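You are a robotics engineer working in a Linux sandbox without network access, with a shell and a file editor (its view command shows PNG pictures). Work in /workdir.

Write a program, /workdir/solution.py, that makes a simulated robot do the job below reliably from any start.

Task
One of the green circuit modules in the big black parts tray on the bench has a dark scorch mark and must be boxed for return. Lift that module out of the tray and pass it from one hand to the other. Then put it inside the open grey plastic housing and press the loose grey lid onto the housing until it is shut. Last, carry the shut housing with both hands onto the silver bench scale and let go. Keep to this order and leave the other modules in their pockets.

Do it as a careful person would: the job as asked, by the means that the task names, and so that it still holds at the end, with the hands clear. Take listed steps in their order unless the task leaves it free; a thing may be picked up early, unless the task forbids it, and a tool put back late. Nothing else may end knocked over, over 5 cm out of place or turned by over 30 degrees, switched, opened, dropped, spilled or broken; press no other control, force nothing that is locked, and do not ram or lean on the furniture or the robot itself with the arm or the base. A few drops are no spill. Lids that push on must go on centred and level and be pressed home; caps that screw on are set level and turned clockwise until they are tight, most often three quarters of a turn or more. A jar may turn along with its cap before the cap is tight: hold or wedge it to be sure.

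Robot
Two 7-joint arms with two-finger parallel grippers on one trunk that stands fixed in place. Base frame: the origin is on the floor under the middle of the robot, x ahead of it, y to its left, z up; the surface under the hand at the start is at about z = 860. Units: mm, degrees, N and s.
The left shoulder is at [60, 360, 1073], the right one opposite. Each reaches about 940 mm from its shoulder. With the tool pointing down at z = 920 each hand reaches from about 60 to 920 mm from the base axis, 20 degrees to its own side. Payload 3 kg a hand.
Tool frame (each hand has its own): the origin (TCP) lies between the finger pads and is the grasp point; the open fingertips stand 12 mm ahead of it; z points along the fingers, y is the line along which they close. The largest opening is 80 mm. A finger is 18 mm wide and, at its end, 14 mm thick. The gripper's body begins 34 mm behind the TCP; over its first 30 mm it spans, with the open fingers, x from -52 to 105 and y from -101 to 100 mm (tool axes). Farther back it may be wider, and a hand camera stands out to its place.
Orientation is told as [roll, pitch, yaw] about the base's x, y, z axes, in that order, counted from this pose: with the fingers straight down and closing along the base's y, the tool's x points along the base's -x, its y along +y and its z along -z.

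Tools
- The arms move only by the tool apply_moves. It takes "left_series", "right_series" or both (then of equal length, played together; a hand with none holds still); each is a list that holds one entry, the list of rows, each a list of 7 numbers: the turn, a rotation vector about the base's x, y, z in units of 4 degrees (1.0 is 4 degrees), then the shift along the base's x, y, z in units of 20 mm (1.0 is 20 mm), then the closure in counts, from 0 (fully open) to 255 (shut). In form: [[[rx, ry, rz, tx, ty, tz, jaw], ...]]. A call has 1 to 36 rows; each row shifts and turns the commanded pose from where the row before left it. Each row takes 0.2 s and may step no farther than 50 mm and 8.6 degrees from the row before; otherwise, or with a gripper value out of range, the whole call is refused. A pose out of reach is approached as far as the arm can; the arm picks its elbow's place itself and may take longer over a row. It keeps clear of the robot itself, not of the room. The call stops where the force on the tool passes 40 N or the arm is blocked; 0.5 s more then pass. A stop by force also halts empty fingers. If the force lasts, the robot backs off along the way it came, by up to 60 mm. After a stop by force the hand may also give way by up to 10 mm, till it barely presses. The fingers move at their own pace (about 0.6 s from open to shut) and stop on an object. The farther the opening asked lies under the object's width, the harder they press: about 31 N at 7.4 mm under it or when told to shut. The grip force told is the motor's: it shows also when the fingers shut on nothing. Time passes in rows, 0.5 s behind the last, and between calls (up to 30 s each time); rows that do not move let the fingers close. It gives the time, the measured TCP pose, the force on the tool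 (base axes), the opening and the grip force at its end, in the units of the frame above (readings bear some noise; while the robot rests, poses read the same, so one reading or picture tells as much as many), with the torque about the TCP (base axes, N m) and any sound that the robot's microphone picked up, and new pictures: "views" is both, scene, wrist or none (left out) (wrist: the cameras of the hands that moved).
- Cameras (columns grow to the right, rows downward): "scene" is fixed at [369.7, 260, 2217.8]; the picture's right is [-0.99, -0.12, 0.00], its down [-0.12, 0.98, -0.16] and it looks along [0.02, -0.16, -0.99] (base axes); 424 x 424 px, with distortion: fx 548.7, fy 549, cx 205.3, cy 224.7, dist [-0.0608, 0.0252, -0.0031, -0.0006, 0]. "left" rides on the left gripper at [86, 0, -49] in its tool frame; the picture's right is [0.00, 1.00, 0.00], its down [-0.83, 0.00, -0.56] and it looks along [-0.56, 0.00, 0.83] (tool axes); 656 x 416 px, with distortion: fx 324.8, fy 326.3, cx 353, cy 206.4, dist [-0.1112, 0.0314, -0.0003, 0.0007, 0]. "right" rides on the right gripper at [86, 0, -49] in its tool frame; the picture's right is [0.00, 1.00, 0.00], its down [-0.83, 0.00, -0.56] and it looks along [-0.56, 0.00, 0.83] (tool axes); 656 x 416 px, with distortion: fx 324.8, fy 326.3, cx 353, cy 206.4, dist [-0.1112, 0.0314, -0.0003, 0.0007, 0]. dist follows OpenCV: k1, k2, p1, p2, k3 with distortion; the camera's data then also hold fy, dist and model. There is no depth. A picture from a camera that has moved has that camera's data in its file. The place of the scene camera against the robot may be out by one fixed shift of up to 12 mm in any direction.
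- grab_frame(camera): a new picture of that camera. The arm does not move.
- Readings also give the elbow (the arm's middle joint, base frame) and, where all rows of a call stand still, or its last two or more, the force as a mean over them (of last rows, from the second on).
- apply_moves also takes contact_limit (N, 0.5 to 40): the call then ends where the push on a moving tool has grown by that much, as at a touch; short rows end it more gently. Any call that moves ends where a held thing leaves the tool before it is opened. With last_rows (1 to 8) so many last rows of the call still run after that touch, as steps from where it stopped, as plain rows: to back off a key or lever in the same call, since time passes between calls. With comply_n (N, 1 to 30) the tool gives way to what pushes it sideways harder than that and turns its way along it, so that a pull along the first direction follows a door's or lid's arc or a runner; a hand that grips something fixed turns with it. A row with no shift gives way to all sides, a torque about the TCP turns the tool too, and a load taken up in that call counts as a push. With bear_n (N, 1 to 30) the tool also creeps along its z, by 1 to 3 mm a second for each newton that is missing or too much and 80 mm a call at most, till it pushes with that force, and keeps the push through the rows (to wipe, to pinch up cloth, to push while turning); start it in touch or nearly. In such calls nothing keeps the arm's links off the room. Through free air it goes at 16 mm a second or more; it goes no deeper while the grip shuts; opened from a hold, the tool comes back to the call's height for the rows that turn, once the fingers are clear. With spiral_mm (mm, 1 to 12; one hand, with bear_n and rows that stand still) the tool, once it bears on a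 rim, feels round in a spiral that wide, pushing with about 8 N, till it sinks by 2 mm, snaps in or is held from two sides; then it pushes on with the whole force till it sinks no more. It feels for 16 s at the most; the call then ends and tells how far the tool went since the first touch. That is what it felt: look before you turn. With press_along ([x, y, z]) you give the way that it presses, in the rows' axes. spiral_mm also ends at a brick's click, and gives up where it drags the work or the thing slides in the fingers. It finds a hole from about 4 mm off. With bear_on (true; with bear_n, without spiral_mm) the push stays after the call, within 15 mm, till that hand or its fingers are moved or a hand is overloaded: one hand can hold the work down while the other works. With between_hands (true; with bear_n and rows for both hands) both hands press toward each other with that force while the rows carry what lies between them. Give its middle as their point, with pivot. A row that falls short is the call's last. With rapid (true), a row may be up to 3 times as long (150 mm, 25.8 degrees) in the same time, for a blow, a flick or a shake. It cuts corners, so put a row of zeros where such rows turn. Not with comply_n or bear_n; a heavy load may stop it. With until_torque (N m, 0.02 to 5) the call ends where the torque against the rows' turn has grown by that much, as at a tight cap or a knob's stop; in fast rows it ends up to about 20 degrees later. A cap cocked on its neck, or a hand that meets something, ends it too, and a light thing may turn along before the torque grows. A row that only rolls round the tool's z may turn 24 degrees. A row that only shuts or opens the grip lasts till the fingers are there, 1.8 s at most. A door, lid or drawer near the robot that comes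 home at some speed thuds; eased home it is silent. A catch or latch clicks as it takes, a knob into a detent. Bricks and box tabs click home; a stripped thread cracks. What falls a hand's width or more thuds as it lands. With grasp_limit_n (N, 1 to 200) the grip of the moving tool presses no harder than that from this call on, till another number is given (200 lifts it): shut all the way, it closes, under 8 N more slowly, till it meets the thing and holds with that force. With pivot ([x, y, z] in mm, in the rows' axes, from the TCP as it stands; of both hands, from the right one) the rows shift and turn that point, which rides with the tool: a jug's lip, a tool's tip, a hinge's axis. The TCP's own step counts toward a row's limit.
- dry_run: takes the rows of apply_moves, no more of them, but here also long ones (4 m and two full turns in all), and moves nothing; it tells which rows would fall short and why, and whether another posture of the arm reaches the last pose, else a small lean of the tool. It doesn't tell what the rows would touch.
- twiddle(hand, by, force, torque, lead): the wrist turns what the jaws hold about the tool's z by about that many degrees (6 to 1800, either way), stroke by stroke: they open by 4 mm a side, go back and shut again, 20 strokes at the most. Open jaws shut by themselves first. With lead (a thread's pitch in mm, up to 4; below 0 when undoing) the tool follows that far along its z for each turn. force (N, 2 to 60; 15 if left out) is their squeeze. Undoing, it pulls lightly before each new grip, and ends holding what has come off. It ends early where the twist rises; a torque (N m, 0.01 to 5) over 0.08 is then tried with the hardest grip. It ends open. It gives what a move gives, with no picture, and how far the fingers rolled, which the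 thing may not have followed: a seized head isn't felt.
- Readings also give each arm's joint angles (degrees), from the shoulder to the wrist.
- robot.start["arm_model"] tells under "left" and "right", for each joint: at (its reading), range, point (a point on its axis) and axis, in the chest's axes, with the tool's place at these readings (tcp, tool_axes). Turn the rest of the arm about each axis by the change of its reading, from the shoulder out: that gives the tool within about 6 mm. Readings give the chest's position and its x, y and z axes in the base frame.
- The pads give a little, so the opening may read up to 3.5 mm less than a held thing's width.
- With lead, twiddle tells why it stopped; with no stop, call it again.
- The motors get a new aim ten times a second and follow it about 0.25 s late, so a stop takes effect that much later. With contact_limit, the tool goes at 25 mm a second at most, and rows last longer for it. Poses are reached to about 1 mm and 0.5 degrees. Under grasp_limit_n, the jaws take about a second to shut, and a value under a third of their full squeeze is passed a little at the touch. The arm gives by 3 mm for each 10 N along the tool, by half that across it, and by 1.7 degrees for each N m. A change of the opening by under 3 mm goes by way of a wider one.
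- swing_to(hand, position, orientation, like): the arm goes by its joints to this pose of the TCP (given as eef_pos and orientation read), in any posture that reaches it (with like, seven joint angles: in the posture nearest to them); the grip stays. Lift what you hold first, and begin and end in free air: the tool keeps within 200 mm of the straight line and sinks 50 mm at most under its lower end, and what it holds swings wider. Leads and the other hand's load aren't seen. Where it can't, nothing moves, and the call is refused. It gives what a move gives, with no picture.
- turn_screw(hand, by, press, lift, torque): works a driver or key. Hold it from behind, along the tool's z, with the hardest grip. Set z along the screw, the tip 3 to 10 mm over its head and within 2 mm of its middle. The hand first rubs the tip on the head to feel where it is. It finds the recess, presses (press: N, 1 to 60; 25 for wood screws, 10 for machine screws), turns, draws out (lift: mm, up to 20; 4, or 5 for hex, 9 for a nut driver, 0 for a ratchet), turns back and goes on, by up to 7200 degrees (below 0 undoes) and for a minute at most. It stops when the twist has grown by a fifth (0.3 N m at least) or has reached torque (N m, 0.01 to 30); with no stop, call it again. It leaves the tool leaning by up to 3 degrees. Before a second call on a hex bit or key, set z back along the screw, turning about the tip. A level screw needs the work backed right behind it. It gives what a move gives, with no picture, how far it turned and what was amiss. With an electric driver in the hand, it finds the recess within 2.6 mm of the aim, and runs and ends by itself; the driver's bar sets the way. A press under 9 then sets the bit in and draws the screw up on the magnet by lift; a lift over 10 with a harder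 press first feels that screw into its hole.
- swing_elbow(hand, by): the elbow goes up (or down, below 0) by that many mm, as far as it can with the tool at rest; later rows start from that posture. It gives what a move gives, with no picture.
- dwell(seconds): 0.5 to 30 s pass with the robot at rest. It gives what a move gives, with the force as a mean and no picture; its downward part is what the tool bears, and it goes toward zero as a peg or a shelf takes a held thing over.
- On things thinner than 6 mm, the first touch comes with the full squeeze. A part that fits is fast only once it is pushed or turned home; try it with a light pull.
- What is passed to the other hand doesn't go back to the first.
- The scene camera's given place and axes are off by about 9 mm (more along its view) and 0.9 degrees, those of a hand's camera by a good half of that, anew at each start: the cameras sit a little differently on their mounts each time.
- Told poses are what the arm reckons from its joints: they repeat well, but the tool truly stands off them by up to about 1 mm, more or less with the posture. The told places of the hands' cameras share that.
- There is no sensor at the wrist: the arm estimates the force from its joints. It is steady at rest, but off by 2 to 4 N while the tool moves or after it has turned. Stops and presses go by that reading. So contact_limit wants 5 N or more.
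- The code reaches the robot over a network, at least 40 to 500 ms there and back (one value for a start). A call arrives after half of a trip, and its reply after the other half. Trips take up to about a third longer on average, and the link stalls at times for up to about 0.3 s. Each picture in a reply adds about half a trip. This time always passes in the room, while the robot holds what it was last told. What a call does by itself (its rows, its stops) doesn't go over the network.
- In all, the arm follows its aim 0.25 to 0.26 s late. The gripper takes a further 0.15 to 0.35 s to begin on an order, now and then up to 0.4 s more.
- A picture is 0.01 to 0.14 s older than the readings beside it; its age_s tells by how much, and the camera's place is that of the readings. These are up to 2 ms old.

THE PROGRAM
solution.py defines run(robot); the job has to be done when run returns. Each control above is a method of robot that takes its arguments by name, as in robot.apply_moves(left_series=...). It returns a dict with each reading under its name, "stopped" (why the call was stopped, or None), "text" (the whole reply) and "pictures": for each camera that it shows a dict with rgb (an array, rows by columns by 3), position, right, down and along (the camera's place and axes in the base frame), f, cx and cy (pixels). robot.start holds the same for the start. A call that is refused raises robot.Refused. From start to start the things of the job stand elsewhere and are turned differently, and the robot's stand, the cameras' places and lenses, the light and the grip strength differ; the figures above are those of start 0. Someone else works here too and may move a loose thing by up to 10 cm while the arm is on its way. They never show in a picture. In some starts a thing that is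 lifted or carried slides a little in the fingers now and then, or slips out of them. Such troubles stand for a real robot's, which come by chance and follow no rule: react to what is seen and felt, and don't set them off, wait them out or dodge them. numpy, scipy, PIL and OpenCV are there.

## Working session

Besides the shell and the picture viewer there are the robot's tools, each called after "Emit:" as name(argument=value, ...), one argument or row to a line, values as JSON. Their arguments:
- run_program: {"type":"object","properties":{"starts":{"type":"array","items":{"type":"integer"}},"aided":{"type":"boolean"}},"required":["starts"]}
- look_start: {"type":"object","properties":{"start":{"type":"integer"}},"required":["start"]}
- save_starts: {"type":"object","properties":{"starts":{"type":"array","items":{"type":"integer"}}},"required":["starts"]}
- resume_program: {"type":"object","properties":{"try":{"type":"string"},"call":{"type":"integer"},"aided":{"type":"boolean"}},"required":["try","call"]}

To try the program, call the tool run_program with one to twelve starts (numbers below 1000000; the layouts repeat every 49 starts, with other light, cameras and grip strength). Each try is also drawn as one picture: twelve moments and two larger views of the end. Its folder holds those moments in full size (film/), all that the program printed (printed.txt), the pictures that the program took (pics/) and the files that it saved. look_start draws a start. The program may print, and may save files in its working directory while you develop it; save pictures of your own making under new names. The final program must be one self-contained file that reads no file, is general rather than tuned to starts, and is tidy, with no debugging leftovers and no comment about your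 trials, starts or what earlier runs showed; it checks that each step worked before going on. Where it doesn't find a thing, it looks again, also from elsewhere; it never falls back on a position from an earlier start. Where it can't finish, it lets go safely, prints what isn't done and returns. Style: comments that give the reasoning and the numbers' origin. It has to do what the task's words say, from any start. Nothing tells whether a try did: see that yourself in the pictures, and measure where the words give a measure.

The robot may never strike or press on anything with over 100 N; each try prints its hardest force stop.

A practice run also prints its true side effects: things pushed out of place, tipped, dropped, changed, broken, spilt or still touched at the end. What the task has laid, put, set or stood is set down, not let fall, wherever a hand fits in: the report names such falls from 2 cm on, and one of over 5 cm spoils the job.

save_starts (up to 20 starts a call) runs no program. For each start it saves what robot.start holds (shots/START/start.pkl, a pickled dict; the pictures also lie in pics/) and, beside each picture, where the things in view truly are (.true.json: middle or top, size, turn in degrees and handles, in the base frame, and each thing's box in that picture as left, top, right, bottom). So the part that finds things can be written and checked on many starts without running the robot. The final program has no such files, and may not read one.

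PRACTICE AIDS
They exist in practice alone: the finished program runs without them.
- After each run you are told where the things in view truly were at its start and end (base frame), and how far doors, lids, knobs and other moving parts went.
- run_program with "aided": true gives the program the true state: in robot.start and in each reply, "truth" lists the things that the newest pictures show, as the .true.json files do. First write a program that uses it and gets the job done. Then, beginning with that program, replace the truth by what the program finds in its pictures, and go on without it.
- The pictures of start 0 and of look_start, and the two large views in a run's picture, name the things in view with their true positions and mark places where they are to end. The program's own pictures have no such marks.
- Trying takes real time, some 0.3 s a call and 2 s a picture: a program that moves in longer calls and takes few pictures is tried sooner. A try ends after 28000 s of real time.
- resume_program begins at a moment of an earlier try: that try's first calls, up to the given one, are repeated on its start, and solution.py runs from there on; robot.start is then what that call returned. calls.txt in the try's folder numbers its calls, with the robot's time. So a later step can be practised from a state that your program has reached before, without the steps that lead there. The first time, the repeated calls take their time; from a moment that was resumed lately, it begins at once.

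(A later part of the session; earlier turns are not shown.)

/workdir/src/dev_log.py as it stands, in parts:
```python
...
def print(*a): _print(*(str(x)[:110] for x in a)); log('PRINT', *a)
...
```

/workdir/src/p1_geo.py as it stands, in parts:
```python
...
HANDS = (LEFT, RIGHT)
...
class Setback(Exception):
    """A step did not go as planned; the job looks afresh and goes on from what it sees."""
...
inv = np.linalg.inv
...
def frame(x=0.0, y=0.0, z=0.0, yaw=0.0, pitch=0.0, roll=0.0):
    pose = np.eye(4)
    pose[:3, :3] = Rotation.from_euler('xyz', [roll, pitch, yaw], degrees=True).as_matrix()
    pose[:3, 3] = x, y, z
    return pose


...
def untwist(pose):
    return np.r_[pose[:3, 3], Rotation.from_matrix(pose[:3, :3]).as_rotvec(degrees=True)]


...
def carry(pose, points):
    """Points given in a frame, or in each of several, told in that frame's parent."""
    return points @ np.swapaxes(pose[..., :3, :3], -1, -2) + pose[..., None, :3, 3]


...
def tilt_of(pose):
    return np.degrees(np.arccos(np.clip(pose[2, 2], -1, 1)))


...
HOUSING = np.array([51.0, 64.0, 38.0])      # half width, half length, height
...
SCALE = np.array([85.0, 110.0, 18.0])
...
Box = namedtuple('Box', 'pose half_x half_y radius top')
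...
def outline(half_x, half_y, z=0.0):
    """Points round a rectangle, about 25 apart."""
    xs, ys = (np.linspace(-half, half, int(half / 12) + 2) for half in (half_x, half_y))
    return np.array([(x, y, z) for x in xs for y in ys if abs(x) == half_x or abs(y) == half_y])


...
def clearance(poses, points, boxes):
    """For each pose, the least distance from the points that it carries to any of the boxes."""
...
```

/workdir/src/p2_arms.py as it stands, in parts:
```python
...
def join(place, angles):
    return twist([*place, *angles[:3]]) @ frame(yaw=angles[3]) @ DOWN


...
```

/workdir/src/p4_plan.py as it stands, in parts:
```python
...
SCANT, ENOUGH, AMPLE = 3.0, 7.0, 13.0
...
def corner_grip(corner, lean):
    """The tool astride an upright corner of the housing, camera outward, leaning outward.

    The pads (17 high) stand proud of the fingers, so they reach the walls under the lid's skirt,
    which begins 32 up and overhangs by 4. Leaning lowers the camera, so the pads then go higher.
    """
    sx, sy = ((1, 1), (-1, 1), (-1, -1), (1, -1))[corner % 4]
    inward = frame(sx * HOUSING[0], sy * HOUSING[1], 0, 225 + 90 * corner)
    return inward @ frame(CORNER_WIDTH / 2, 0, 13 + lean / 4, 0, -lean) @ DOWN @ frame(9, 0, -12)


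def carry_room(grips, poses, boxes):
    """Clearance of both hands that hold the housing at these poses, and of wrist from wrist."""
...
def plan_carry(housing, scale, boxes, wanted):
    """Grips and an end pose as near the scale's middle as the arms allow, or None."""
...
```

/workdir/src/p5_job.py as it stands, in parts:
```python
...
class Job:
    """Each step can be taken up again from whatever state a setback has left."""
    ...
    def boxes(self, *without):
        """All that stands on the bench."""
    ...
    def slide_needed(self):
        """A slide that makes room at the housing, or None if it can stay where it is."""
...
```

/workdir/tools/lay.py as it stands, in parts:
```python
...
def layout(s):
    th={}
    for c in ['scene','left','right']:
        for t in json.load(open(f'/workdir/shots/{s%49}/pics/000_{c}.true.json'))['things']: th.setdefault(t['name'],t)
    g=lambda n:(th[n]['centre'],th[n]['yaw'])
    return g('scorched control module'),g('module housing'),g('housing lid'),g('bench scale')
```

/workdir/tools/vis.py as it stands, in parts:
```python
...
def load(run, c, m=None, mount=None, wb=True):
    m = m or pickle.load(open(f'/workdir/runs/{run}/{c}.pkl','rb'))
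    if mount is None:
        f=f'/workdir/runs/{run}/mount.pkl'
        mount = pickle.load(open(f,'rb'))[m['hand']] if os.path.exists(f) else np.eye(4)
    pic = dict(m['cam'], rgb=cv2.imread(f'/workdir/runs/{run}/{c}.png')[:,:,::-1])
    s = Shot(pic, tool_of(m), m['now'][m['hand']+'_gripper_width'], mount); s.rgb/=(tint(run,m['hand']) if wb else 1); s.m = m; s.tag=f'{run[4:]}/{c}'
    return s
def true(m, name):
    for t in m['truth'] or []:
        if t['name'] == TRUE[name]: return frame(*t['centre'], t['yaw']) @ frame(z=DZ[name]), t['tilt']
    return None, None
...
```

```bash
cd /workdir; cat src/p3_sight.py
```

```text
# ---------------------------------------------------------------- what the parts look like

# Points on a part's edges, the edges' directions there, the blocks (two corners each) that may
# hide them, and the height of the face by which the part is searched for.
Model = namedtuple('Model', 'points tangents blocks face')


def polygon(corners, z, rounding=2.0):
    """Points 3 apart along the sides, short of the corners, each with its side's direction."""
    rows = []
    for a, b in zip(np.array(corners, float), np.roll(corners, -1, 0)):
        length = np.linalg.norm(b - a)
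        along = (b - a) / length
        rows += [(*a + s * along, z, *along, 0)
                 for s in np.linspace(rounding, length - rounding, int((length - 2 * rounding) / 3) + 1)]
    return rows


def rectangle(x0, x1, y0, y1, z, rounding=2.0):
    return polygon([(x0, y0), (x1, y0), (x1, y1), (x0, y1)], z, rounding)


def border(half_x, half_y, z, rounding=2.0):
    return rectangle(-half_x, half_x, -half_y, half_y, z, rounding)


def circle(x, y, radius, z):
    return [(x + radius * np.cos(a), y + radius * np.sin(a), z, -np.sin(a), np.cos(a), 0)
            for a in np.arange(16) * np.pi / 8]


def posts(corners, *heights):
    return [(x, y, z, 0, 0, 1) for x, y in corners for z in heights]


def solid(*blocks):
    """Blocks given as x0, x1, y0, y1, z0, z1."""
    return np.array(blocks, float).reshape(-1, 3, 2).swapaxes(1, 2)


def model(edges, blocks, face):
    edges = np.array(edges, float)
    return Model(edges[:, :3], edges[:, 3:], solid(*blocks), face)


def lid_model(top, edges=(), blocks=()):
    """Plate (3 thick), skirt, window and label."""
    window = (-43.2, 11, 32.3, 56.2)
    round_window = ((-54.5, 54.5, -67.5, 32.3), (-54.5, 54.5, 56.2, 67.5),
                    (-54.5, -43.2, 0, 60), (11, 54.5, 0, 60))
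    return model([*border(54.5, 67.5, top), *border(55, 68, top - 10, 5), *rectangle(*window, top),
                  *rectangle(*window, top - 3), *rectangle(4, 44.4, -64.5, -46.1, top), *edges],
                 [*((*sides, top - 10, top) for sides in round_window), *blocks], top)


def module_model(edges):
    """The board, the coil on it, and further edges."""
    return model([*polygon(BOARD, 10), *circle(-26, -26, 10, 16), *edges],
                 [(-43, 43, -56, 18, 0, 10), (-43, 11, -56, 56, 0, 10), (-33, -19, -33, -19, 10, 16),
                  *((*sides, 10, top) for *sides, top in COMPONENTS)], 10)


BOARD = [(-43, -56), (43, -56), (43, 18), (11, 18), (11, 56), (-43, 56)]
# Sides and top of the connector, the shielding can, the white block and the large chip.
COMPONENTS = [(-38.6, 7.3, 34.3, 52, 30), (19, 37.8, -47.6, -25.8, 14.8),
              (19.7, 32.8, -3.6, 7.3, 14.8), (-23.1, -1, 4.2, 20.2, 13.2)]
MODELS = {
    'housing': model(border(50.6, 63.5, 38, 7) + border(47.5, 60.4, 38, 5) + border(50.6, 63.5, 0, 7),
                     [(-50.6, -47.5, -63.5, 63.5, 0, 38), (47.5, 50.6, -63.5, 63.5, 0, 38),
                      (-50.6, 50.6, -63.5, -60.4, 0, 38), (-50.6, 50.6, 60.4, 63.5, 0, 38),
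                      (-50.6, 50.6, -63.5, 63.5, 0, FLOOR)], 38),
    'lid': lid_model(0),
    'shut housing': lid_model(SHUT, border(50.6, 63.5, 0, 7), [(-50.6, 50.6, -63.5, 63.5, 0, 38)]),
    'scale': model(border(83.4, 108.4, 18.5, 18) + rectangle(-30, 30, -98, -74, 18.5)       # plate, display
                   + circle(*TARE_BUTTON[:2], 9, 18.5), [(-83.4, 83.4, -108.4, 108.4, 0, 18.5)], 18.5),
    'module': module_model([row for top in COMPONENTS for row in rectangle(*top)]
                           + rectangle(-36.5, 5.2, 36.1, 49.9, 30) + circle(-26, -26, 7.4, 16.3)),
    # From the hand that holds it, the module is seen nearly edge-on: its sides tell the most.
    'module side': module_model(polygon(BOARD, 0) + polygon(BOARD, 8.4) + circle(-26, -26, 10, 10)
                                + posts(BOARD, *np.linspace(1.5, 7, 9)))}
# A finger in the tool frame, counted from its pad's face: the end, and the shank that slants out.
FINGER = solid((-9, 9, 0, 15, -6, 12), (-10, 10, 6, 25, -20, -3), (-11, 11, 12, 40, -34, -18))


def hidden(points, eye, blocks):
    """Which points have one of the blocks between them and the eye."""
    rays = (eye - points)[:, None]
    rays = np.where(np.abs(rays) < 1e-6, 1e-6, rays)
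    # The blocks are taken a little small, so that they do not hide their own edges.
    low, high = ((blocks[:, side] + inset - points[:, None]) / rays for side, inset in ((0, 0.3), (1, -0.3)))
    enter, leave = np.minimum(low, high).max(-1), np.maximum(low, high).min(-1)
    return ((enter < leave) & (leave > 0) & (enter < 1)).any(1)


# ---------------------------------------------------------------- pictures

class Shot:
    """A hand camera's picture, with the parts of it that the fingers cover."""

    def __init__(self, picture, tool, opening, mount):
        self.rgb = picture['rgb'].astype(np.float32)
        self.told = frame(*picture['position'])
        axes = np.column_stack([picture['right'], picture['down'], picture['along']])
        self.told[:3, :3] = Rotation.from_matrix(axes).as_matrix()
        self.focus = np.array([picture['f'], picture['fy']])
        self.middle = np.array([picture['cx'], picture['cy']])
        self.distortion = picture['dist']
        self.fingers = [tool @ frame(yaw=half) @ frame(y=opening / 2) for half in (0, 180)]
        self.aim(mount)

    def aim(self, mount):
        """Sets how far the camera truly sits off its told place."""
        self.pose = self.told @ mount
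        self.in_the_way = []
        self.free = np.ones(self.rgb.shape[:2], np.float32)
        for finger in self.fingers:
            self.cover(finger, FINGER)

    def project(self, points):
        """Pixels of points in the base frame; far outside the picture for those behind it."""
        local = carry(inv(self.pose), points)
        x, y = (np.clip(local[..., i] / np.maximum(local[..., 2], 1), -2, 2) for i in (0, 1))
        k1, k2, p1, p2, k3 = self.distortion
        r2 = x * x + y * y
        gain = 1 + r2 * (k1 + r2 * (k2 + r2 * k3)) + 2 * p1 * y + 2 * p2 * x
        return np.stack([x * gain + p2 * r2, y * gain + p1 * r2], -1) * self.focus + self.middle

    def cover(self, pose, blocks):
        """Notes something that stands in front of what is looked for."""
        self.in_the_way.append((pose, blocks))
        for block in blocks:
            corners = self.project(carry(pose, np.array(list(itertools.product(*block.T)))))
            cv2.fillConvexPoly(self.free, cv2.convexHull(corners.astype(np.int32)), 0)

    def sees(self, points, pose, blocks):
        """Which of a part's points are in the picture, and not behind itself or anything else."""
        pixels = self.project(carry(pose, points))
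        seen = ((pixels > 3) & (pixels < np.array(self.free.shape[::-1]) - 4)).all(1)
        for place, solid_ in [(pose, blocks), *self.in_the_way]:
            seen &= ~hidden(carry(inv(place) @ pose, points), (inv(place) @ self.pose)[:3, 3], solid_)
        return seen

    def colours(self, pixels):
        return cv2.remap(self.rgb, pixels.astype(np.float32), None, cv2.INTER_LINEAR,
                         borderMode=cv2.BORDER_REPLICATE)

    def plan_view(self, xs, ys, z):
        """What lies at this height, drawn as from straight above: colours, and where it is seen."""
        pixels = self.project(np.stack(np.broadcast_arrays(xs[:, None], ys, z), -1)).astype(np.float32)
        return self.colours(pixels), cv2.remap(self.free, pixels, None, cv2.INTER_LINEAR) > 0.99

    def patch(self, model, pose, x0, x1, y0, y1):
        """Colours at those points of a patch of a part's face that are in view, 2 apart."""
        points = np.array([(x, y, model.face + 0.5)
                           for x in np.arange(x0, x1 + 1, 2) for y in np.arange(y0, y1 + 1, 2)])
        return self.colours(self.project(carry(pose, points))[None])[0, self.sees(points, pose, model.blocks)]


def bench_colour(shot):
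    """The bench is neutral and light, and fills most of a picture from above."""
    colours = shot.rgb[shot.free > 0]
    low, high = np.percentile(colours[:, 1], (60, 90))
    return np.median(colours[(colours[:, 1] >= low) & (colours[:, 1] <= high)], 0)


class Camera:
    """A hand's camera. Its colour cast is taken from its first picture, which is of the bench."""

    def __init__(self, arms, hand):
        self.arms, self.hand = arms, hand
        self.mount, self.cast = np.eye(4), None

    def shot(self):
        picture = self.arms.robot.grab_frame(camera=self.hand)['pictures'][self.hand]
        shot = Shot(picture, self.arms.pose(self.hand), self.arms.width(self.hand), self.mount)
        if self.cast is None:
            self.cast = bench_colour(shot)
        shot.rgb *= self.cast[1] / self.cast
        return shot


def greenish(colours):
    """A board has 12 % less blue than green, the bench as much and the tray 8 % more."""
    red, green, blue = np.moveaxis(colours, -1, 0)
    return (blue < 0.945 * green) & (blue > 0.7 * green) & (red < 1.04 * green) & (green > 50)


# ---------------------------------------------------------------- finding and measuring a part

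FAINT = 0.015       # change of brightness per pixel, as a share, at which an edge counts half
# Support for a pose. Chance edges give up to 0.3, and the best look-alike in a picture about 0.5;
# glare and shadow leave the true pose between 0.5 and 0.85.
SLIGHT, FAIR, GOOD, CERTAIN = 0.3, 0.4, 0.5, 0.64


def edge_field(colours, seen):
    """Thin edges as complex numbers, the direction doubled: both flanks count alike, texture cancels."""
    dx, dy = np.gradient(np.log(cv2.GaussianBlur(colours.mean(-1), (0, 0), 0.8) + 15))
    slope = (dx + 1j * dy) * cv2.erode(seen.astype(np.uint8), np.ones((5, 5)))
    size = np.abs(slope)
    across = np.array([dx, dy]) / (size + 1e-9)
    crest = size >= np.maximum(*(map_coordinates(size, np.indices(size.shape) + way * across, order=1)
                                 for way in (-1, 1)))
    return gaussian_filter(crest * slope ** 2 / (size ** 2 + FAINT ** 2), 1.2)


def candidates(model, shot, z):
    """Level poses at this z, best first, whose face lies along the edges of the picture.

    One FFT per yaw scores every place, on cells of 3 mm. Each quarter turn keeps its own peaks,
    since a rectangle scores fairly well when turned by that much.
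    """
    distance = (z + model.face - shot.pose[2, 3]) / shot.pose[2, 2]
    xs, ys = (shot.pose[i, 3] + distance * shot.pose[i, 2] + np.arange(-distance, distance, 1.5) for i in (0, 1))
    colours, seen = shot.plan_view(xs, ys, z + model.face)
    field = edge_field(colours, seen)[::2, ::2].astype(np.complex64)
    shape = [scipy.fft.next_fast_len(size + 47) for size in field.shape]    # room for the largest part
    spectrum = scipy.fft.fft2(field, shape)
    on_face = model.points[:, 2] == model.face
    places, tangents = (v[on_face, 0] + 1j * v[on_face, 1] for v in (model.points, model.tangents))

    def scores(yaw):
        turn = np.exp(1j * np.radians(yaw))
        template = np.zeros(shape, np.complex64)
        cells = -places * turn / 3
        np.add.at(template, (np.rint(cells.real).astype(int), np.rint(cells.imag).astype(int)),
                  -np.conj(tangents * turn) ** 2)
        return scipy.fft.ifft2(spectrum * scipy.fft.fft2(template)).real[:len(field), :len(field.T)]
    peaks = []
    for yaws in np.arange(-45, 315, 3).reshape(4, -1):
        maps = np.array([scores(yaw) for yaw in yaws])
        best = maps.max(0) * seen[::2, ::2]
        peaks += [(best[i, j], xs[2 * i], ys[2 * j], z, yaws[maps[:, i, j].argmax()])
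                  for i, j in np.argwhere((best == cv2.dilate(best, np.ones((11, 11)))) & (best > 0))]
    return (frame(*peak[1:]) for peak in sorted(peaks, reverse=True))


def clues(model, pose, shot, slack):
    """Looks across each visible point of the model for edges nearby that run the same way.

    Returns, per point: its edge's direction, how a small twist of the part moves it across that
    (pixels per mm or degree), and the offsets (pixels) and strengths (0 to 1) of the five best edges.
    """
    places = carry(pose, model.points)
    pixels = shot.project(places)
    ahead = shot.project(places + 0.1 * model.tangents @ pose[:3, :3].T) - pixels
    per_mm = shot.focus[0] / np.maximum(carry(inv(shot.pose), places)[:, 2], 1)
    length = np.linalg.norm(ahead, axis=1)
    keep = shot.sees(model.points, pose, model.blocks) & (length > 0.025 * per_mm)      # not end-on
    if not keep.any():
        return [np.zeros((0, size)) for size in (3, 6, 5, 5)]
    # The models are good to a few tenths of a mm, so no step needs to be finer than half a mm.
    step = np.maximum(per_mm[keep] / 2, 1)[:, None]
    pixels, along = pixels[keep], ahead[keep] / length[keep, None] * step
    across = along[:, ::-1] * (1, -1)
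    nudges = np.array([twist(nudge) for nudge in np.eye(6) * 0.1])
    rates = ((shot.project(carry(pose @ nudges, model.points[keep])) - pixels) * across).sum(-1).T / 0.1 / step ** 2
    reach = np.clip(2.5 * np.linalg.norm(rates * slack, axis=1), 4, 60)[:, None]
    offsets = np.arange(-np.ceil(reach.max()) - 2, np.ceil(reach.max()) + 2.1, 0.5)
    lines = pixels[:, None] + offsets[:, None] * across[:, None]
    strips = np.array([shot.colours(lines + shift * along[:, None]) for shift in range(-3, 4)])
    strips = gaussian_filter1d(strips, 1.2, axis=2)
    profiles = strips.mean(0)
    light = np.linalg.norm(profiles, axis=-1) + 25
    slopes = np.linalg.norm(np.gradient(profiles, 0.5, axis=1), axis=-1) / light
    unevenness = np.linalg.norm(strips.std(0), axis=-1) / light      # along the edge
    before, here, after = slopes[:, :-2], slopes[:, 1:-1], slopes[:, 2:]
    peak = (here > before) & (here >= after) & (np.abs(offsets[1:-1]) < reach)
    strengths = peak * here ** 2 / (here ** 2 + FAINT ** 2 + (1.5 * unevenness[:, 1:-1]) ** 2)
    offsets = offsets[1:-1] + 0.25 * (after - before) / np.maximum(2 * here - before - after, 1e-6)
    best = np.argsort(-strengths * np.exp(-0.5 * (offsets / reach) ** 2), axis=1)[:, :5]
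    return model.tangents[keep], rates, *(np.take_along_axis(values, best, 1) for values in (offsets, strengths))


def fit(model, guess, shots, slack):
    """The pose near the guess whose edges lie on those of the pictures, and what share of them does.

    Slack tells how far off the guess may be, in mm and degrees about the part's own axes. A rim
    has two edges close together, and a plain descent may settle on the wrong one. So each round
    sets out from many scattered poses and keeps the best, with a narrower window each time.
    """
    slack, pose = np.array(slack, float), guess
    prior = np.diag(slack ** -2.0)
    noise = np.random.default_rng(0).standard_normal((120, 6))
    noise[0] = 0
    for scatter, windows in ((25, (8, 5, 3, 2)), (5, (3, 2, 1.4, 1)), (2, (1.4, 1, 0.8)), (0, (0.8, 0.7, 0.7))):
        found = [clues(model, pose, shot, slack if scatter > 2 else slack / 4) for shot in shots]
        tangents, rates, offsets, strengths = (np.concatenate(values) for values in zip(*found))
        if len(rates) < 20:
            return guess, 0.0
        home = untwist(inv(pose) @ guess)
        steps = np.zeros((1, 6))
        if scatter:
            spread = inv(rates.T @ rates / len(rates) / scatter ** 2 + prior)
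            steps = noise @ np.linalg.cholesky(spread).T
        for window in windows:
            misses = offsets - (steps @ rates.T)[..., None]
            pulls = strengths * np.exp(-0.5 * (misses / window) ** 2)
            # Neighbouring points share their errors, so eight of them count as one.
            pulls /= (pulls.sum(-1, keepdims=True) + 0.3) * window ** 2 * 8
            normal = np.einsum('mn,ni,nj->mij', pulls.sum(-1), rates, rates, optimize=True) + prior
            right = (pulls * offsets).sum(-1) @ rates + prior @ home
            steps = np.linalg.solve(normal, right[..., None])[..., 0]
        misses = offsets - (steps @ rates.T)[..., None]
        support = (strengths * np.exp(-0.5 * (misses / max(window, 1)) ** 2)).max(-1)
        best = np.argmax(support.sum(1) / 8 - 0.5 * (((steps - home) / slack) ** 2).sum(1))
        pose = pose @ twist(steps[best])
    # A part that has shifted along one pair of its sides still fits those, so the worse pair counts.
    runs = tangents[:, :2] ** 2
    return pose, (support[best] @ runs / (runs.sum(0) + 3)).min()


def marked(name, pose, shot):
    """Whether the face shows what marks this part out."""
    def tone(*sides):
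        greens = shot.patch(MODELS[name], pose, *sides)[:, 1]
        return np.median(greens) if len(greens) > 8 else np.nan
    if name == 'module':        # green along the edges, and scorched in the middle
        margin = np.concatenate([shot.patch(MODELS[name], pose, *sides)
                                 for sides in ((-34, 32, -54, -50), (18, 34, 11, 15), (-24, 0, 23, 25))])
        return (len(margin) > 20 and greenish(margin).mean() > 0.5
                and tone(-20, 8, -14, -6) < 0.7 * np.median(margin[:, 1]))
    if name == 'scale':         # the black button
        return tone(48, 62, -91, -80) < 0.75 * tone(35, 43, -95, -75)
    return name == 'housing' or tone(30, 43, -63, -48) > 1.12 * tone(20, 44, -42, -30)      # the white label


def sightings(name, shot, heights, allowed, least):
    """The poses, best first, at which the picture shows the part with at least this support.

    It is taken to lie flat. Only a part that can lie at several heights can also lie askew.
    """
    model, found = MODELS[name], []
    for z in heights:
        guesses = filter(allowed, candidates(model, shot, z))
        if name == 'module':    # a sixth of the 1400 points on the board, at the least
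            guesses = (guess for guess in guesses if greenish(shot.patch(model, guess, -40, 40, -52, 16)).sum() > 200)
        for guess in itertools.islice(guesses, 12 if name == 'module' else 6):
            pose, support = fit(model, guess, [shot], (4, 4, 5, 0.7, 0.7, 2.5))
            if len(heights) > 1:
                askew = fit(model, fit(model, guess, [shot], (5, 5, 8, 8, 8, 3))[0], [shot], (3, 3, 4, 3, 3, 2))
                if askew[1] > support + 0.05:
                    pose, support = askew
            if support > least and marked(name, pose, shot):
                if support > CERTAIN:
                    return [pose]
                found.append((support, pose))
    return [pose for _, pose in sorted(found, key=lambda pair: -pair[0])]


def solve_mount(shots, poses):
    """The camera's true place on its mount, from a level thing on the bench as fitted in each shot.

    Returns that, the thing's pose, and the worst misfit in units of a fit's usual error.
    """
    seen = [inv(shot.pose) @ pose for shot, pose in zip(shots, poses)]

    def misfit(values):
        thing = frame(*values[6:8], BENCH, values[8])
        errors = [untwist(inv(thing) @ shot.told @ twist(values[:6]) @ relative) / (0.5, 0.5, 0.7, 0.3, 0.3, 0.15)
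                  for shot, relative in zip(shots, seen)]
        return np.r_[np.ravel(errors), values[:6] / (4, 4, 4, 0.5, 0.5, 0.5)]
    result = least_squares(misfit, [0] * 6 + [*poses[0][:2, 3], yaw_of(poses[0])], loss='soft_l1')
    return twist(result.x[:6]), frame(*result.x[6:8], BENCH, result.x[8]), np.abs(result.fun).max()


def find_mount(shots, housing):
    """A camera sits some 5 mm and half a degree off its told place. Seen from all round, the
    housing must stay in one place and on the bench, which tells that error to about 1 mm."""
    poses = []
    for shot in shots:
        found = sightings('housing', shot, [BENCH], lambda pose: apart(pose, housing)[0] < 30, GOOD)
        if not found:
            raise Setback('the housing was lost from sight while a camera was being set')
        poses.append(facing(found[0], housing))
    for _ in range(3):
        mount, housing, misfit = solve_mount(shots, poses)
        for shot in shots:
            shot.aim(mount)
        poses = [fit(MODELS['housing'], housing, [shot], (1.5, 1.5, 1.5, 0.5, 0.5, 0.5))[0] for shot in shots]
    if misfit > 5:
        raise Setback('the views of the housing disagree')
    return mount


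def largest_blob(mask):
    """The largest patch of a mask, or an empty mask if all are mere specks."""
    mask = cv2.morphologyEx(mask.astype(np.uint8), cv2.MORPH_OPEN, np.ones((5, 5)))
    _, labels, stats, _ = cv2.connectedComponentsWithStats(mask)
    areas = np.r_[0, stats[1:, cv2.CC_STAT_AREA]]
    return (labels == areas.argmax()) & (areas.max() > 400)


def furniture(shot):
    """The x of the bench's near edge, and the boxes of tray and tester, which stand square to it.

    None, if the picture does not show them.
    """
    xs, ys = np.arange(50, 1000, 2.0), shot.pose[1, 3] + np.arange(-400, 450, 2.0)
    colours, seen = shot.plan_view(xs, ys, BENCH)
    light = np.median(np.where(seen, colours[..., 1], 0), 1)
    edge = xs[3 + np.argmax((light[6:] - light[:-6]) * light[6:])]      # from dim floor to light bench
    behind = (xs > edge + 100)[:, None]
    # The tray's outline is that of its foot or of its rim, which stands out 19 farther all round.
    front, left = -np.inf, np.inf
    for z, overhang in ((BENCH, 19), (BENCH + TRAY_HEIGHT, 0)):
        colours, seen = shot.plan_view(xs, ys, z)
        _, green, blue = np.moveaxis(cv2.blur(colours, (3, 3)), -1, 0)
        tray = largest_blob(seen & behind & (green < 0.52 * bench_colour(shot)[1])
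                            & (blue > 0.97 * green) & (blue < 1.3 * green))
        if not tray.any():
            return None
        front = max(front, np.percentile(xs[tray.argmax(0)[tray.any(0)]], 30) - overhang)
        left = min(left, np.percentile(ys[::-1][tray[:, ::-1].argmax(1)[tray.any(1)]], 80) + overhang)
    # The tester's blue panel lies 55 up, in a case that is 20 longer and 12 wider.
    colours, seen = shot.plan_view(xs, ys, BENCH + 55)
    rows, columns = np.nonzero(largest_blob(seen & behind & (colours[..., 2] > 1.6 * colours[..., 0] + 10)))
    if not rows.size:
        return None
    near, right = xs[rows.min()] - 20, ys[columns.min()] - 12
    return edge, {'tray': Box(frame(front + 300, left - 400, BENCH), 285, 385, 15, BENCH + TRAY_HEIGHT),
                  'tester': Box(frame(near + 150, right + 130, BENCH), 150, 130, 0, BENCH + TESTER_HEIGHT)}
```

```bash
cd /workdir; ls runs; cat runs/013_start0/calls.txt | tail -32; tail -40 runs/013_start0/log.txt | cut -c1-400
```

```text
004_start0
005_start0
006_start0
007_start0
008_start0
009_start0
010_start0
011_start0
011_start4
012_start1
012_start18
012_start20
012_start21
012_start24
012_start28
012_start36
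012_start4
012_start40
012_start46
012_start47
012_start5
013_start0
013_start20
109 228.5 s apply_moves
110 229.8 s apply_moves
111 232.3 s apply_moves
112 239.1 s apply_moves
113 239.3 s grab_frame
114 242.7 s apply_moves
115 246.3 s apply_moves
116 248.6 s apply_moves
117 248.8 s grab_frame
118 251.4 s apply_moves
119 255.0 s apply_moves
120 255.2 s grab_frame
121 259.4 s apply_moves
122 262.1 s apply_moves
123 266.7 s apply_moves
124 266.9 s grab_frame
125 267.2 s grab_frame
126 269.1 s apply_moves
127 272.0 s apply_moves
128 275.9 s apply_moves
129 278.3 s apply_moves
130 285.5 s apply_moves
131 285.7 s grab_frame
132 286.0 s grab_frame
133 288.6 s apply_moves
134 290.9 s apply_moves
135 293.2 s apply_moves
136 297.3 s apply_moves
137 299.6 s apply_moves
138 301.7 s apply_moves
139 301.9 s grab_frame
140 304.7 s apply_moves
110 t230 shut_lid.press_lid.move 3 r [419, -15, 953] F[-2, 0, 1] w0.0 J[39, -2, 6, 145, -26, 26, -116]  
    proud 0.7
111 t232 shut_lid.lid_lies_on.locate.look_at.jaws 6 r [419, -15, 953] F[-2, 0, 2] w80.0 J[39, -2, 6, 144, -26, 27, -115]  
112 t239 shut_lid.lid_lies_on.locate.look_at.travel.move 30 r [427, -15, 1038] F[-1, 5, -2] w80.0 J[30, -2, 11, 124, 7, 64, 38]  
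113 PIC right shut_lid.lid_lies_on.locate.look_at  | module ([425.0, -13.0, 879.0], -87.0, 0) | housing ([425.0, -13.0, 879.0], 93.0, 0) | lid ([425.0, -13.0, 896.0], -87.0, 0) 
    spot lid 1 q0.73 err [ 0.2 -0.1 -0.1] yaw 0.1 tilt 0.3/0 cpu 1
114 t243 weigh.locate.look_at.jaws 6 l [420, 530, 1112] F[1, -2, -1] w80.0 J[-48, -30, 20, 140, 10, 68, -34]  
115 t246 weigh.locate.look_at.travel.park.move 11 r [421, -500, 1111] F[0, 2, -3] w80.0 J[7, -33, -25, 142, -14, 69, -8]  
116 t249 weigh.locate.look_at.travel.move 7 l [478, 259, 1088] F[0, -1, 0] w80.0 J[-38, 0, 49, 114, 6, 100, 10]  
117 PIC left weigh.locate.look_at  
    spot scale 1 q0.78 err [-1.  -0.2  0.1] yaw -0.0 tilt 0.3/0 cpu 0
118 t251 weigh.locate.look_at.travel.park.move 7 l [420, 530, 1113] F[2, -2, -1] w80.0 J[-48, -30, 20, 140, 11, 69, -35]  
119 t255 weigh.locate.look_at.travel.move 11 r [430, -15, 1036] F[0, 4, -2] w80.0 J[31, -1, 10, 124, 7, 64, 37]  
120 PIC right weigh.locate.look_at  
    spot shut housing 1 q0.74 err [ 0.2 -0.3 -1. ] yaw 0.1 tilt 0.4/0 cpu 1
    slide None cpu 0
121 t259 weigh.carry_over.jaws 6 l [420, 530, 1112] F[1, -2, -2] w54.1 J[-48, -30, 20, 140, 11, 69, -34] r [429, -14, 1036] F[0, 3, -2] w54.1 J[31, -1, 10, 124, 7, 64, 38]  
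122 t262 weigh.carry_over.travel.move 10 r [350, -83, 976] F[-2, 1, 0] w54.1 J[36, -21, 8, 158, 6, 34, -9]  
123 t267 weigh.carry_over.move 19 l [499, 54, 979] F[0, -3, 0] w54.1 J[-8, 6, 43, 127, -6, 49, -93]  
124 PIC left weigh.carry_over  
125 PIC right weigh.carry_over  
    track shut housing q0.58 err [ 0.1 -0.7  0.3] yaw -0.1 tilt 0.6/0 moved [ 0.1 -0.3  1.3  0.2 -0.5 -0.2]
126 t269 weigh.carry_over.move 4 l [481, 37, 936] F[1, -2, -2] w54.1 J[-5, 11, 43, 130, -11, 42, -87] r [366, -64, 936] F[-2, 1, -2] w54.1 J[36, -10, 9, 156, 5, 27, -8]  
127 t272 weigh.carry_over.feel 11 l [482, 37, 884] F[1, -1, 0] w54.1 J[-2, 18, 38, 131, -19, 36, -82] r [366, -64, 886] F[2, 1, 2] w54.1 J[34, -2, 10, 156, 2, 18, -5]  
128 t276 weigh.carry_over.jaws 6 l [484, 38, 885] F[4, 3, 3] w24.6 J[-2, 18, 38, 130, -19, 36, -82] r [364, -65, 885] F[-4, -2, 1] w22.6 J[34, -2, 10, 157, 2, 17, -5]  HEARD pop
129 t278 weigh.carry_over.bear 6 l [485, 38, 929] F[5, 3, 0] w24.2 J[-5, 12, 42, 130, -12, 42, -86] r [364, -65, 929] F[-3, -4, -1] w22.1 J[35, -10, 10, 156, 4, 26, -7]  
130 t286 weigh.carry_over.bear 24 l [453, 325, 929] F[8, 6, 0] w22.1 J[37, -14, -34, 156, -14, 36, -102] r [363, 193, 927] F[-6, -11, -1] w20.6 J[45, 22, 17, 115, -10, 38, 5]  
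131 PIC left weigh.carry_over.scale_is_under  | module ([408.0, 260.0, 922.0], -73.0, 1) | housing ([408.0, 259.0, 922.0], 107.0, 1) | lid ([409.0, 260.0, 939.0], -73.0, 1) 
132 PIC right weigh.carry_over.scale_is_under  
    scale_is_under scale q0.63 err [-0.9  1.   0.4] yaw -0.0 tilt 0.2/0 moved [ 0.1  1.1  0.2 -0.5 -0.2  0. ]
133 t289 weigh.carry_over.bear 8 l [454, 326, 903] F[7, 12, 10] w21.9 J[47, -10, -44, 157, -14, 31, -102] r [362, 193, 903] F[-7, -12, 10] w20.3 J[47, 24, 14, 115, -10, 34, 5]  
134 t291 weigh.carry_over.jaws 6 l [451, 322, 900] F[0, -1, 0] w53.9 J[48, -10, -44, 157, -14, 31, -102] r [365, 195, 900] F[1, 0, 0] w54.2 J[48, 25, 14, 115, -10, 34, 5]  HEARD snap
135 t293 weigh.carry_over.move 8 l [451, 323, 960] F[0, -1, 0] w53.9 J[43, -21, -39, 154, -19, 44, -97] r [365, 195, 961] F[0, 0, 0] w54.2 J[46, 19, 16, 114, -8, 41, 3]  
136 t297 weigh.carry_over.move 17 l [420, 530, 1113] F[2, 0, 0] w53.9 J[5, -32, -26, 140, -15, 69, -12] r [419, -500, 1112] F[2, 2, 1] w54.2 J[4, -33, -22, 142, -12, 69, -11]  
137 t300 weigh.is_on_scale.locate.look_at.jaws 6 l [421, 530, 1113] F[1, 1, 0] w79.8 J[5, -32, -26, 140, -15, 69, -12]  
138 t302 weigh.is_on_scale.locate.look_at.travel.move 7 l [411, 256, 1054] F[0, 2, 0] w79.8 J[20, -26, -4, 146, 0, 69, 16]  
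139 PIC left weigh.is_on_scale.locate.look_at  | module ([406.0, 257.0, 897.0], -74.0, 0) | housing ([406.0, 256.0, 897.0], 106.0, 0) | lid ([407.0, 257.0, 914.0], -74.0, 0) 
    spot shut housing 1 q0.77 err [-1.2 -0.3 -1.4] yaw 0.2 tilt 0.3/0 cpu 1
140 t305 weigh.move 7 l [420, 531, 1112] F[0, 0, 2] w79.8 J[5, -31, -27, 140, -14, 69, -14] r [421, -500, 1111] F[2, 2, 0] w54.2 J[4, -33, -22, 142, -12, 69, -10]  
cpu 18.723062961
```

```bash
cd /workdir; cat tools/lay.py; cat tools/plantest.py; python3 tools/ev.py '013_start20' | head -40; grep -n -B3 -A4 'STOP' runs/013_start20/log.txt | cut -c1-330 | head -24
```

```text
import json,numpy as np
def layout(s):
    th={}
    for c in ['scene','left','right']:
        for t in json.load(open(f'/workdir/shots/{s%49}/pics/000_{c}.true.json'))['things']: th.setdefault(t['name'],t)
    g=lambda n:(th[n]['centre'],th[n]['yaw'])
    return g('scorched control module'),g('module housing'),g('housing lid'),g('bench scale')
import sys,time; sys.path.insert(0,'/workdir/tools')
exec(open('/workdir/src/p1_geo.py').read()+open('/workdir/src/p4_plan.py').read())
from lay import layout
rng=np.random.default_rng(int(sys.argv[1])) if len(sys.argv)>1 else None
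for s in range(49):
    (m,_),(h,hy),(l,ly),(sc,sy)=layout(s)
    H=frame(h[0],h[1],860,hy); S=frame(sc[0],sc[1],860,sy)
    boxes={'tray':Box(frame(m[0]-94+300,m[1]+160-400,860),285,385,15,965),'tester':Box(frame(l[0]+157+150,l[1]+560+130,860),150,130,0,933),
      'scale':Box(S,70,95,15,881),'lid':Box(frame(l[0],l[1],860,ly),55,68,0,918),'stand':Box(frame(l[0],l[1],860,ly),0,20,58,908)}
    steps=('module','lid','carry'); t=time.time()
    w=[float(work_room(H@frame(yaw=a),steps,S,boxes)) for a in (0,180)]
    out=f'{s} work {np.round(w)}'
    if max(w)<ENOUGH:
        p=plan_slide(H,steps,S,boxes,l[0]-150)
        if p is None: print(out,'NO SLIDE'); continue
        p=(p[0],p[1][-1]); out+=f' slide {np.round(p[1][:2,3]-H[:2,3])} {wrap(yaw_of(p[1])-hy):.0f}'; H=p[1]
        w=[float(work_room(H@frame(yaw=a),steps,S,boxes)) for a in (0,180)]
    H=H@frame(yaw=180*int(np.argmax(w))); del boxes['lid']; t1=time.time()
    c=plan_carry(H,S,boxes,ENOUGH)
    if c is None: print(out,'NO CARRY'); continue
    ax=(H@c.grips[LEFT])[:3,3]-(H@c.grips[RIGHT])[:3,3]
    print(out,f'psi {yaw_of(H):.0f} phi {np.degrees(np.arctan2(ax[1],ax[0])):.0f} leans',[round(180-tilt_of(c.grips[k])) for k in HANDS],'off',np.round((inv(S)@c.end)[:2,3]),f'turn {wrap(yaw_of(c.end)-yaw_of(H)):.0f} room {carry_room(c.grips,H,boxes.values()):.0f} {carry_room(c.grips,c.end,boxes.values()):.0f} t {t1-t:.1f} {time.time()-t1:.1f}')
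== 013_start20
35 furniture err: edge 2 front -3 left -0 tester -17 -7
38 slide (array([-11.9, 12.1, 0. , 0. , 0. , 0. ]), 3.5) cpu 2
55 spot module 1 q0.72 err [-0.5 -1.3 4.3] yaw -0.6 tilt 0.3/0 cpu 1
62 t134 pick.take_up.grasp.feel 7 l [604, 180, 940] F[2, 1, 0] w29.5 STOP row 7 (left hand): the force on the tool passed its limit at 40 N (the readings are from after the
70 pass_over module side q0.46 err [-1.9 -0.2 1.2] yaw 0.4 tilt 1.4/1 moved [-1.1 -0.4 1. 0.1 -0.5 -0.2]
77 in_hand module side q0.59 err [-2.7 0.1 1.6] yaw -0.5 tilt 14.7/15 vs nominal [-0.4 0.8 1. 0.1 1.1 -0.1]
104 t225 shut_lid.put_lid_on.feel 6 r [461, -28, 909] F[0, -2, 2] w43.1 STOP row 5 (right hand): touch
109 t234 shut_lid.press_lid.feel 11 r [413, 6, 916] F[-1, 0, 3] w0 STOP row 9 (right hand): touch HEARD snap
110 proud 0.8
PRINT Setback: there is no room to work at the housing
PRINT Not done: carrying the housing onto the scale
cpu 126.66891111
76-60 PIC left box_module.pick.take_up.grasp  
77-    track module q0.64 err [0.6 0.7 0.6] yaw -0.4 tilt 0.8/0 moved [-0.7  0.2 -0.8 -0.   0.7  0.2]
78-61 t132 box_module.pick.take_up.grasp.move 3 l [605, 181, 968] F[0, 3, -2] w29.5 J[-2, 8, 21, 130, -14, 31, 29]  
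79:62 t134 box_module.pick.take_up.grasp.feel 7 l [604, 180, 940] F[2, 1, 0] w29.5 J[-1, 11, 20, 130, -17, 28, 32] STOP stopped in row 7 (left hand): the force on the tool passed its limit at 40 N (the readings are from after the  
80-63 t136 box_module.pick.take_up.grasp.shut_on.jaws 6 l [604, 180, 940] F[1, 0, 0] w15.8 J[-1, 11, 20, 130, -17, 28, 32]  
81-64 t138 box_module.pick.take_up.move 5 l [604, 180, 965] F[2, -1, -3] w15.8 J[-2, 8, 20, 130, -14, 31, 29]  
82-65 t143 box_module.pass_over.travel.move 20 l [454, 51, 975] F[0, -5, 0] w15.8 J[12, -3, 24, 140, 22, 37, -70]  
83-66 t145 box_module.pass_over.jaws 6 r [421, -500, 1112] F[1, 0, 0] w79.9 J[-14, -30, -6, 142, -3, 68, -18]  
--
129-101 t219 shut_lid.put_lid_on.feel 5 r [451, -18, 921] F[-2, 0, 1] w43.1 J[51, 6, -9, 140, -36, 25, -107]  
130-102 t220 shut_lid.put_lid_on.move 6 r [458, -26, 920] F[-2, 1, 0] w43.1 J[50, 6, -9, 140, -36, 24, -108]  
131-103 t223 shut_lid.put_lid_on.move 11 r [461, -28, 912] F[-2, 0, 0] w43.1 J[48, 7, -8, 141, -29, 21, -115]  
132:104 t225 shut_lid.put_lid_on.feel 6 r [461, -28, 909] F[0, -2, 2] w43.1 J[48, 7, -8, 141, -29, 20, -115] STOP stopped in row 5 (right hand): the force on the tool changed by as much as was asked; the commanded pose now l 
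133-105 t227 shut_lid.put_lid_on.let_go.jaws 6 r [461, -28, 909] F[0, -1, 0] w56.1 J[48, 7, -8, 141, -29, 20, -115]  
134-106 t228 shut_lid.put_lid_on.let_go.move 3 r [461, -28, 934] F[2, 1, -2] w56.1 J[47, 4, -8, 141, -26, 24, -118]  
135-107 t230 shut_lid.press_lid.jaws 6 r [461, -28, 934] F[2, 1, -2] w0.0 J[47, 4, -8, 141, -26, 24, -118]  
136-108 t232 shut_lid.press_lid.move 4 r [413, 5, 931] F[2, -1, -1] w0.0 J[51, 2, -4, 142, -30, 26, -108]  
137:109 t234 shut_lid.press_lid.feel 11 r [413, 6, 916] F[-1, 0, 3] w0.0 J[50, 5, -4, 142, -32, 24, -106] STOP stopped in row 9 (right hand): the force on the tool changed by as much as was asked; the commanded pose now l HEARD snap
138-110 t235 shut_lid.press_lid.move 3 r [412, 4, 953] F[-1, 1, -2] w0.0 J[50, 0, -3, 142, -28, 28, -111]  
139-    proud 0.8
140-111 t238 shut_lid.lid_lies_on.locate.look_at.jaws 6 r [412, 4, 952] F[-1, 1, -2] w79.9 J[50, 0, -3, 142, -28, 28, -111]  
141-112 t244 shut_lid.lid_lies_on.locate.look_at.travel.move 30 r [422, 5, 1038] F[4, 2, 1] w79.9 J[42, 0, 2, 123, 7, 64, 40]  
```

```bash
cd /workdir; ls runs/013_start20 | grep -v '^c[0-9]'; cat runs/013_start20/printed.txt | tail -20; grep -c . runs/013_start20/log.txt; python3 - <<'E'
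import json,glob,numpy as np,sys
sys.path.insert(0,'tools')
for s in range(0,49,6):
    th={}
    for c in ['scene','left','right']:
        for t in json.load(open(f'shots/{s}/pics/000_{c}.true.json'))['things']: th.setdefault(t['name'],t)
    l=th['housing lid']; t=th.get('duct tape')
    print(s,l['centre'],l['yaw'],t and t['centre'], t and t.get('size'))
print(list(th))
E
```

```text
calls.txt
film
film.png
log.txt
pics
printed.txt
solution.py
Setback: there is no room to work at the housing
Setback: there is no room to work at the housing
Setback: there is no room to work at the housing
Setback: there is no room to work at the housing
Setback: there is no room to work at the housing
Setback: there is no room to work at the housing
Setback: there is no room to work at the housing
Setback: there is no room to work at the housing
Setback: there is no room to work at the housing
Setback: there is no room to work at the housing
Setback: there is no room to work at the housing
Setback: there is no room to work at the housing
Not done: carrying the housing onto the scale
267
0 [450.0, -230.0, 913.0] -90.0 [430.0, -230.0, 884.0] [115.0, 115.0, 48.0]
6 [500.0, -180.0, 913.0] -90.0 [480.0, -180.0, 884.0] [115.0, 115.0, 48.0]
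12 [450.0, -230.0, 913.0] -90.0 [430.0, -230.0, 884.0] [115.0, 115.0, 48.0]
18 [450.0, -230.0, 913.0] -90.0 [430.0, -230.0, 884.0] [115.0, 115.0, 48.0]
24 [400.0, -130.0, 913.0] -90.0 [380.0, -130.0, 884.0] [115.0, 115.0, 48.0]
30 [500.0, -230.0, 913.0] -90.0 [480.0, -230.0, 884.0] [115.0, 115.0, 48.0]
36 [450.0, -180.0, 913.0] -90.0 [430.0, -180.0, 884.0] [115.0, 115.0, 48.0]
42 [450.0, -180.0, 913.0] -90.0 [430.0, -180.0, 884.0] [115.0, 115.0, 48.0]
48 [400.0, -180.0, 913.0] -90.0 [380.0, -180.0, 884.0] [115.0, 115.0, 48.0]
['scorched control module', 'module housing', 'bench scale', 'green test button', 'control module', 'housing lid', 'yellow lot label', 'bench scale tare button', 'tester power switch', 'tester lid', 'duct tape', 'sprung test probes']
```

```bash
cd /workdir; python3 - <<'E'
import re
p='src/p4_plan.py'; s=open(p).read()
s=s.replace('''    The pads (17 high) stand proud of the fingers, so they reach the walls under the lid's skirt,
    which begins 32 up and overhangs by 4. Leaning lowers the camera, so the pads then go higher.
    """''','''    The pads (18.5 high) stand proud of the fingers, so they reach the walls under the lid's skirt.
    That begins 31.5 up, and a pad that touched it would prise it off, so they end 3 or 4 lower.
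    """''')
s=s.replace("0, 13 + lean / 4, 0, -lean)","0, 9 + lean / 8, 0, -lean)")
open(p,'w').write(s)
E
cat > tools/plansim.py <<'E'
import sys,time; sys.path.insert(0,'/workdir/tools')
exec(''.join(open(f'/workdir/src/{n}.py').read() for n in ('p1_geo','p2_arms','p3_sight','p4_plan','p5_job')))
from lay import layout
class R: start={}
def sim(s,seed,tape=False,mover=None):
    rng=np.random.default_rng(seed*100+s)
    (m,_),(h,hy),(l,ly),(sc,sy)=layout(s)
    j=Job(R); j.edge=l[0]-150+rng.uniform(-2,2); j.steps=['module','lid','carry']
    j.at={'housing':frame(h[0],h[1],860,hy),'scale':frame(sc[0],sc[1],860,sy),'lid':frame(l[0],l[1],918,ly)}
    j.fixed={'tray':Box(frame(m[0]-97+300,m[1]+160+rng.uniform(0,19)-400,860),285,385,15,965),'tester':Box(frame(l[0]+157-18+150,l[1]+560-7+130,860),150,130,0,933),
      'stand':Box(frame(l[0],l[1],860,ly),0,20,58,908)}
    out=f'{s}:'; t=time.time()
    def room_():
        nonlocal out
        for _ in range(3):
            p=j.slide_needed()
            if not p: return
            d=untwist(inv(p[1][0])@p[1][-1]); out+=f' [{j.steps[0]} slide {np.linalg.norm(d[:3]):.0f}/{d[5]:.0f}]'
            j.at[j.case]=p[1][-1]@frame(*rng.normal(0,1,2),0,rng.normal(0,.7))
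        raise Setback('3 slides')
    def shove(name):
        nonlocal out
        for _ in range(200):
            a,r=rng.uniform(0,2*np.pi),rng.uniform(50,100); P=frame(r*np.cos(a),r*np.sin(a))@j.at[name]@frame(yaw=rng.uniform(-15,15))
            pts=outline(*(SCALE[:2] if name=='scale' else HOUSING[:2]),5.)
            if clearance(P,pts,j.boxes(name).values())>5 and carry(P,pts)[:,0].min()>j.edge+5: j.at[name]=P; out+=f' ({name} moved {r:.0f})'; return
    try:
        room_()
        if mover=='housing': shove('housing'); room_()
        j.steps.pop(0); room_()
        j.at['shut housing']=j.at['housing']@frame(*5+rng.normal(0,1.5,2),0,rng.normal(0,1)); j.steps.pop(0)
        if tape: j.fixed['stand']=Box(frame(l[0]-20,l[1],860),0,0,58,908)
        if mover=='scale': shove('scale')
        if mover=='shut': shove('shut housing')
        room_()
        H,S,b=j.at['shut housing'],j.at['scale'],j.boxes('shut housing')
        c=plan_carry(H,S,b,ENOUGH) or plan_carry(H,S,b,SCANT)
        if not c: raise Setback('NO CARRY')
        out+=f" leans {[round(180-tilt_of(c.grips[k])) for k in HANDS]} off {np.round((inv(S)@c.end)[:2,3])} room {carry_room(c.grips,H,b.values()):.0f}"
        ok=True
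    except Setback as e: out+=' FAIL '+j.steps[0]+' '+str(e); ok=False
    return ok,out+f' t{time.time()-t:.0f}',j
if __name__=='__main__':
    seed=int(sys.argv[1]); tape='tape' in sys.argv; mover=([a for a in sys.argv[2:] if a in('housing','scale','shut')] or [None])[0]
    for s in range(49):
        ok,out,_=sim(s,seed,tape,mover)
        if not ok or 'v' in sys.argv or 'carry slide' in out: print(out,flush=True)
E
(OMP_NUM_THREADS=1 python3 tools/plansim.py 0 v > /tmp/a.txt &  OMP_NUM_THREADS=1 python3 tools/plansim.py 0 tape > /tmp/b.txt; wait); cat /tmp/a.txt; echo; cat /tmp/b.txt
```

```text
0: [module slide 12/10] leans [0, 8] off [0. 0.] room 8 t2
1: leans [0, 16] off [ 0. -0.] room 22 t1
2: leans [8, 16] off [0. 0.] room 33 t1
3: [carry slide 17/-0] leans [8, 2] off [-0.  0.] room 12 t1
4: [module slide 48/-50] leans [8, 8] off [0. 0.] room 24 t3
5: [module slide 125/-0] leans [8, 2] off [0. 0.] room 12 t2
6: [module slide 0/-30] leans [8, 2] off [ 0. -0.] room 13 t2
7: leans [8, 2] off [-0.  0.] room 17 t0
8: leans [8, 8] off [0. 0.] room 24 t1
9: leans [8, 2] off [0. 0.] room 17 t0
10: [module slide 0/20] leans [0, 8] off [-0.  0.] room 14 t2
11: leans [8, 8] off [0. 0.] room 24 t0
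12: leans [8, 16] off [0. 0.] room 14 t0
13: leans [8, 2] off [0. 0.] room 7 t0
14: [module slide 24/-0] leans [8, 8] off [0. 0.] room 24 t1
15: leans [8, 2] off [0. 0.] room 18 t0
16: leans [8, 16] off [0. 0.] room 44 t0
17: leans [8, 8] off [0. 0.] room 32 t0
18: [module slide 77/-20] leans [0, 26] off [0. 0.] room 13 t1
19: leans [8, 8] off [0. 0.] room 40 t1
20: [module slide 17/0] FAIL carry there is no room to work at the housing t15
21: [module slide 77/10] leans [0, 16] off [-0.  0.] room 10 t2
22: leans [8, 8] off [ 0. -0.] room 24 t1
23: leans [8, 16] off [-0.  0.] room 19 t1
24: [module slide 24/-0] leans [8, 16] off [0. 0.] room 11 t1
25: leans [0, 16] off [-10.  -6.] room 21 t0
26: [module slide 27/20] leans [8, 2] off [0. 0.] room 16 t1
27: [module slide 17/40] [carry slide 12/0] leans [0, 26] off [0. 0.] room 15 t3
28: leans [0, 16] off [0. 0.] room 14 t0
29: leans [0, 16] off [-0.  0.] room 21 t0
30: leans [8, 2] off [0. 0.] room 14 t0
31: [module slide 12/10] leans [0, 16] off [0. 0.] room 21 t1
32: [module slide 36/-20] leans [8, 16] off [-0. -0.] room 19 t1
33: [module slide 17/-50] leans [8, 26] off [0. 0.] room 9 t1
34: leans [8, 2] off [0. 0.] room 26 t1
35: [module slide 12/50] leans [8, 2] off [0. 0.] room 16 t1
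36: [module slide 36/20] leans [0, 26] off [-30.  20.] room 14 t1
37: [module slide 27/0] leans [8, 2] off [ 0. -0.] room 17 t1
38: [module slide 0/-30] leans [8, 2] off [0. 0.] room 17 t2
39: [module slide 48/-40] leans [8, 16] off [0. 0.] room 15 t2
40: leans [8, 26] off [37. 75.] room 27 t0
41: [module slide 12/10] leans [8, 26] off [-0.  0.] room 54 t1
42: [module slide 61/-0] leans [8, 26] off [ 0. -0.] room 16 t1
43: [module slide 12/-10] leans [8, 26] off [-0.  0.] room 26 t1
44: [module slide 12/10] leans [8, 26] off [-0. -0.] room 16 t1
45: [module slide 0/-30] leans [8, 16] off [0. 0.] room 14 t1
46: [module slide 48/10] leans [0, 8] off [0. 0.] room 8 t1
47: [module slide 0/10] leans [8, 16] off [0. 0.] room 35 t1
48: leans [8, 16] off [-0.  0.] room 9 t0

3: [carry slide 17/-0] leans [8, 2] off [-0.  0.] room 13 t1
20: [module slide 17/0] [carry slide 109/-0] leans [8, 2] off [ 0. -0.] room 7 t15
27: [module slide 17/40] [carry slide 12/0] leans [0, 26] off [0. 0.] room 15 t2
```

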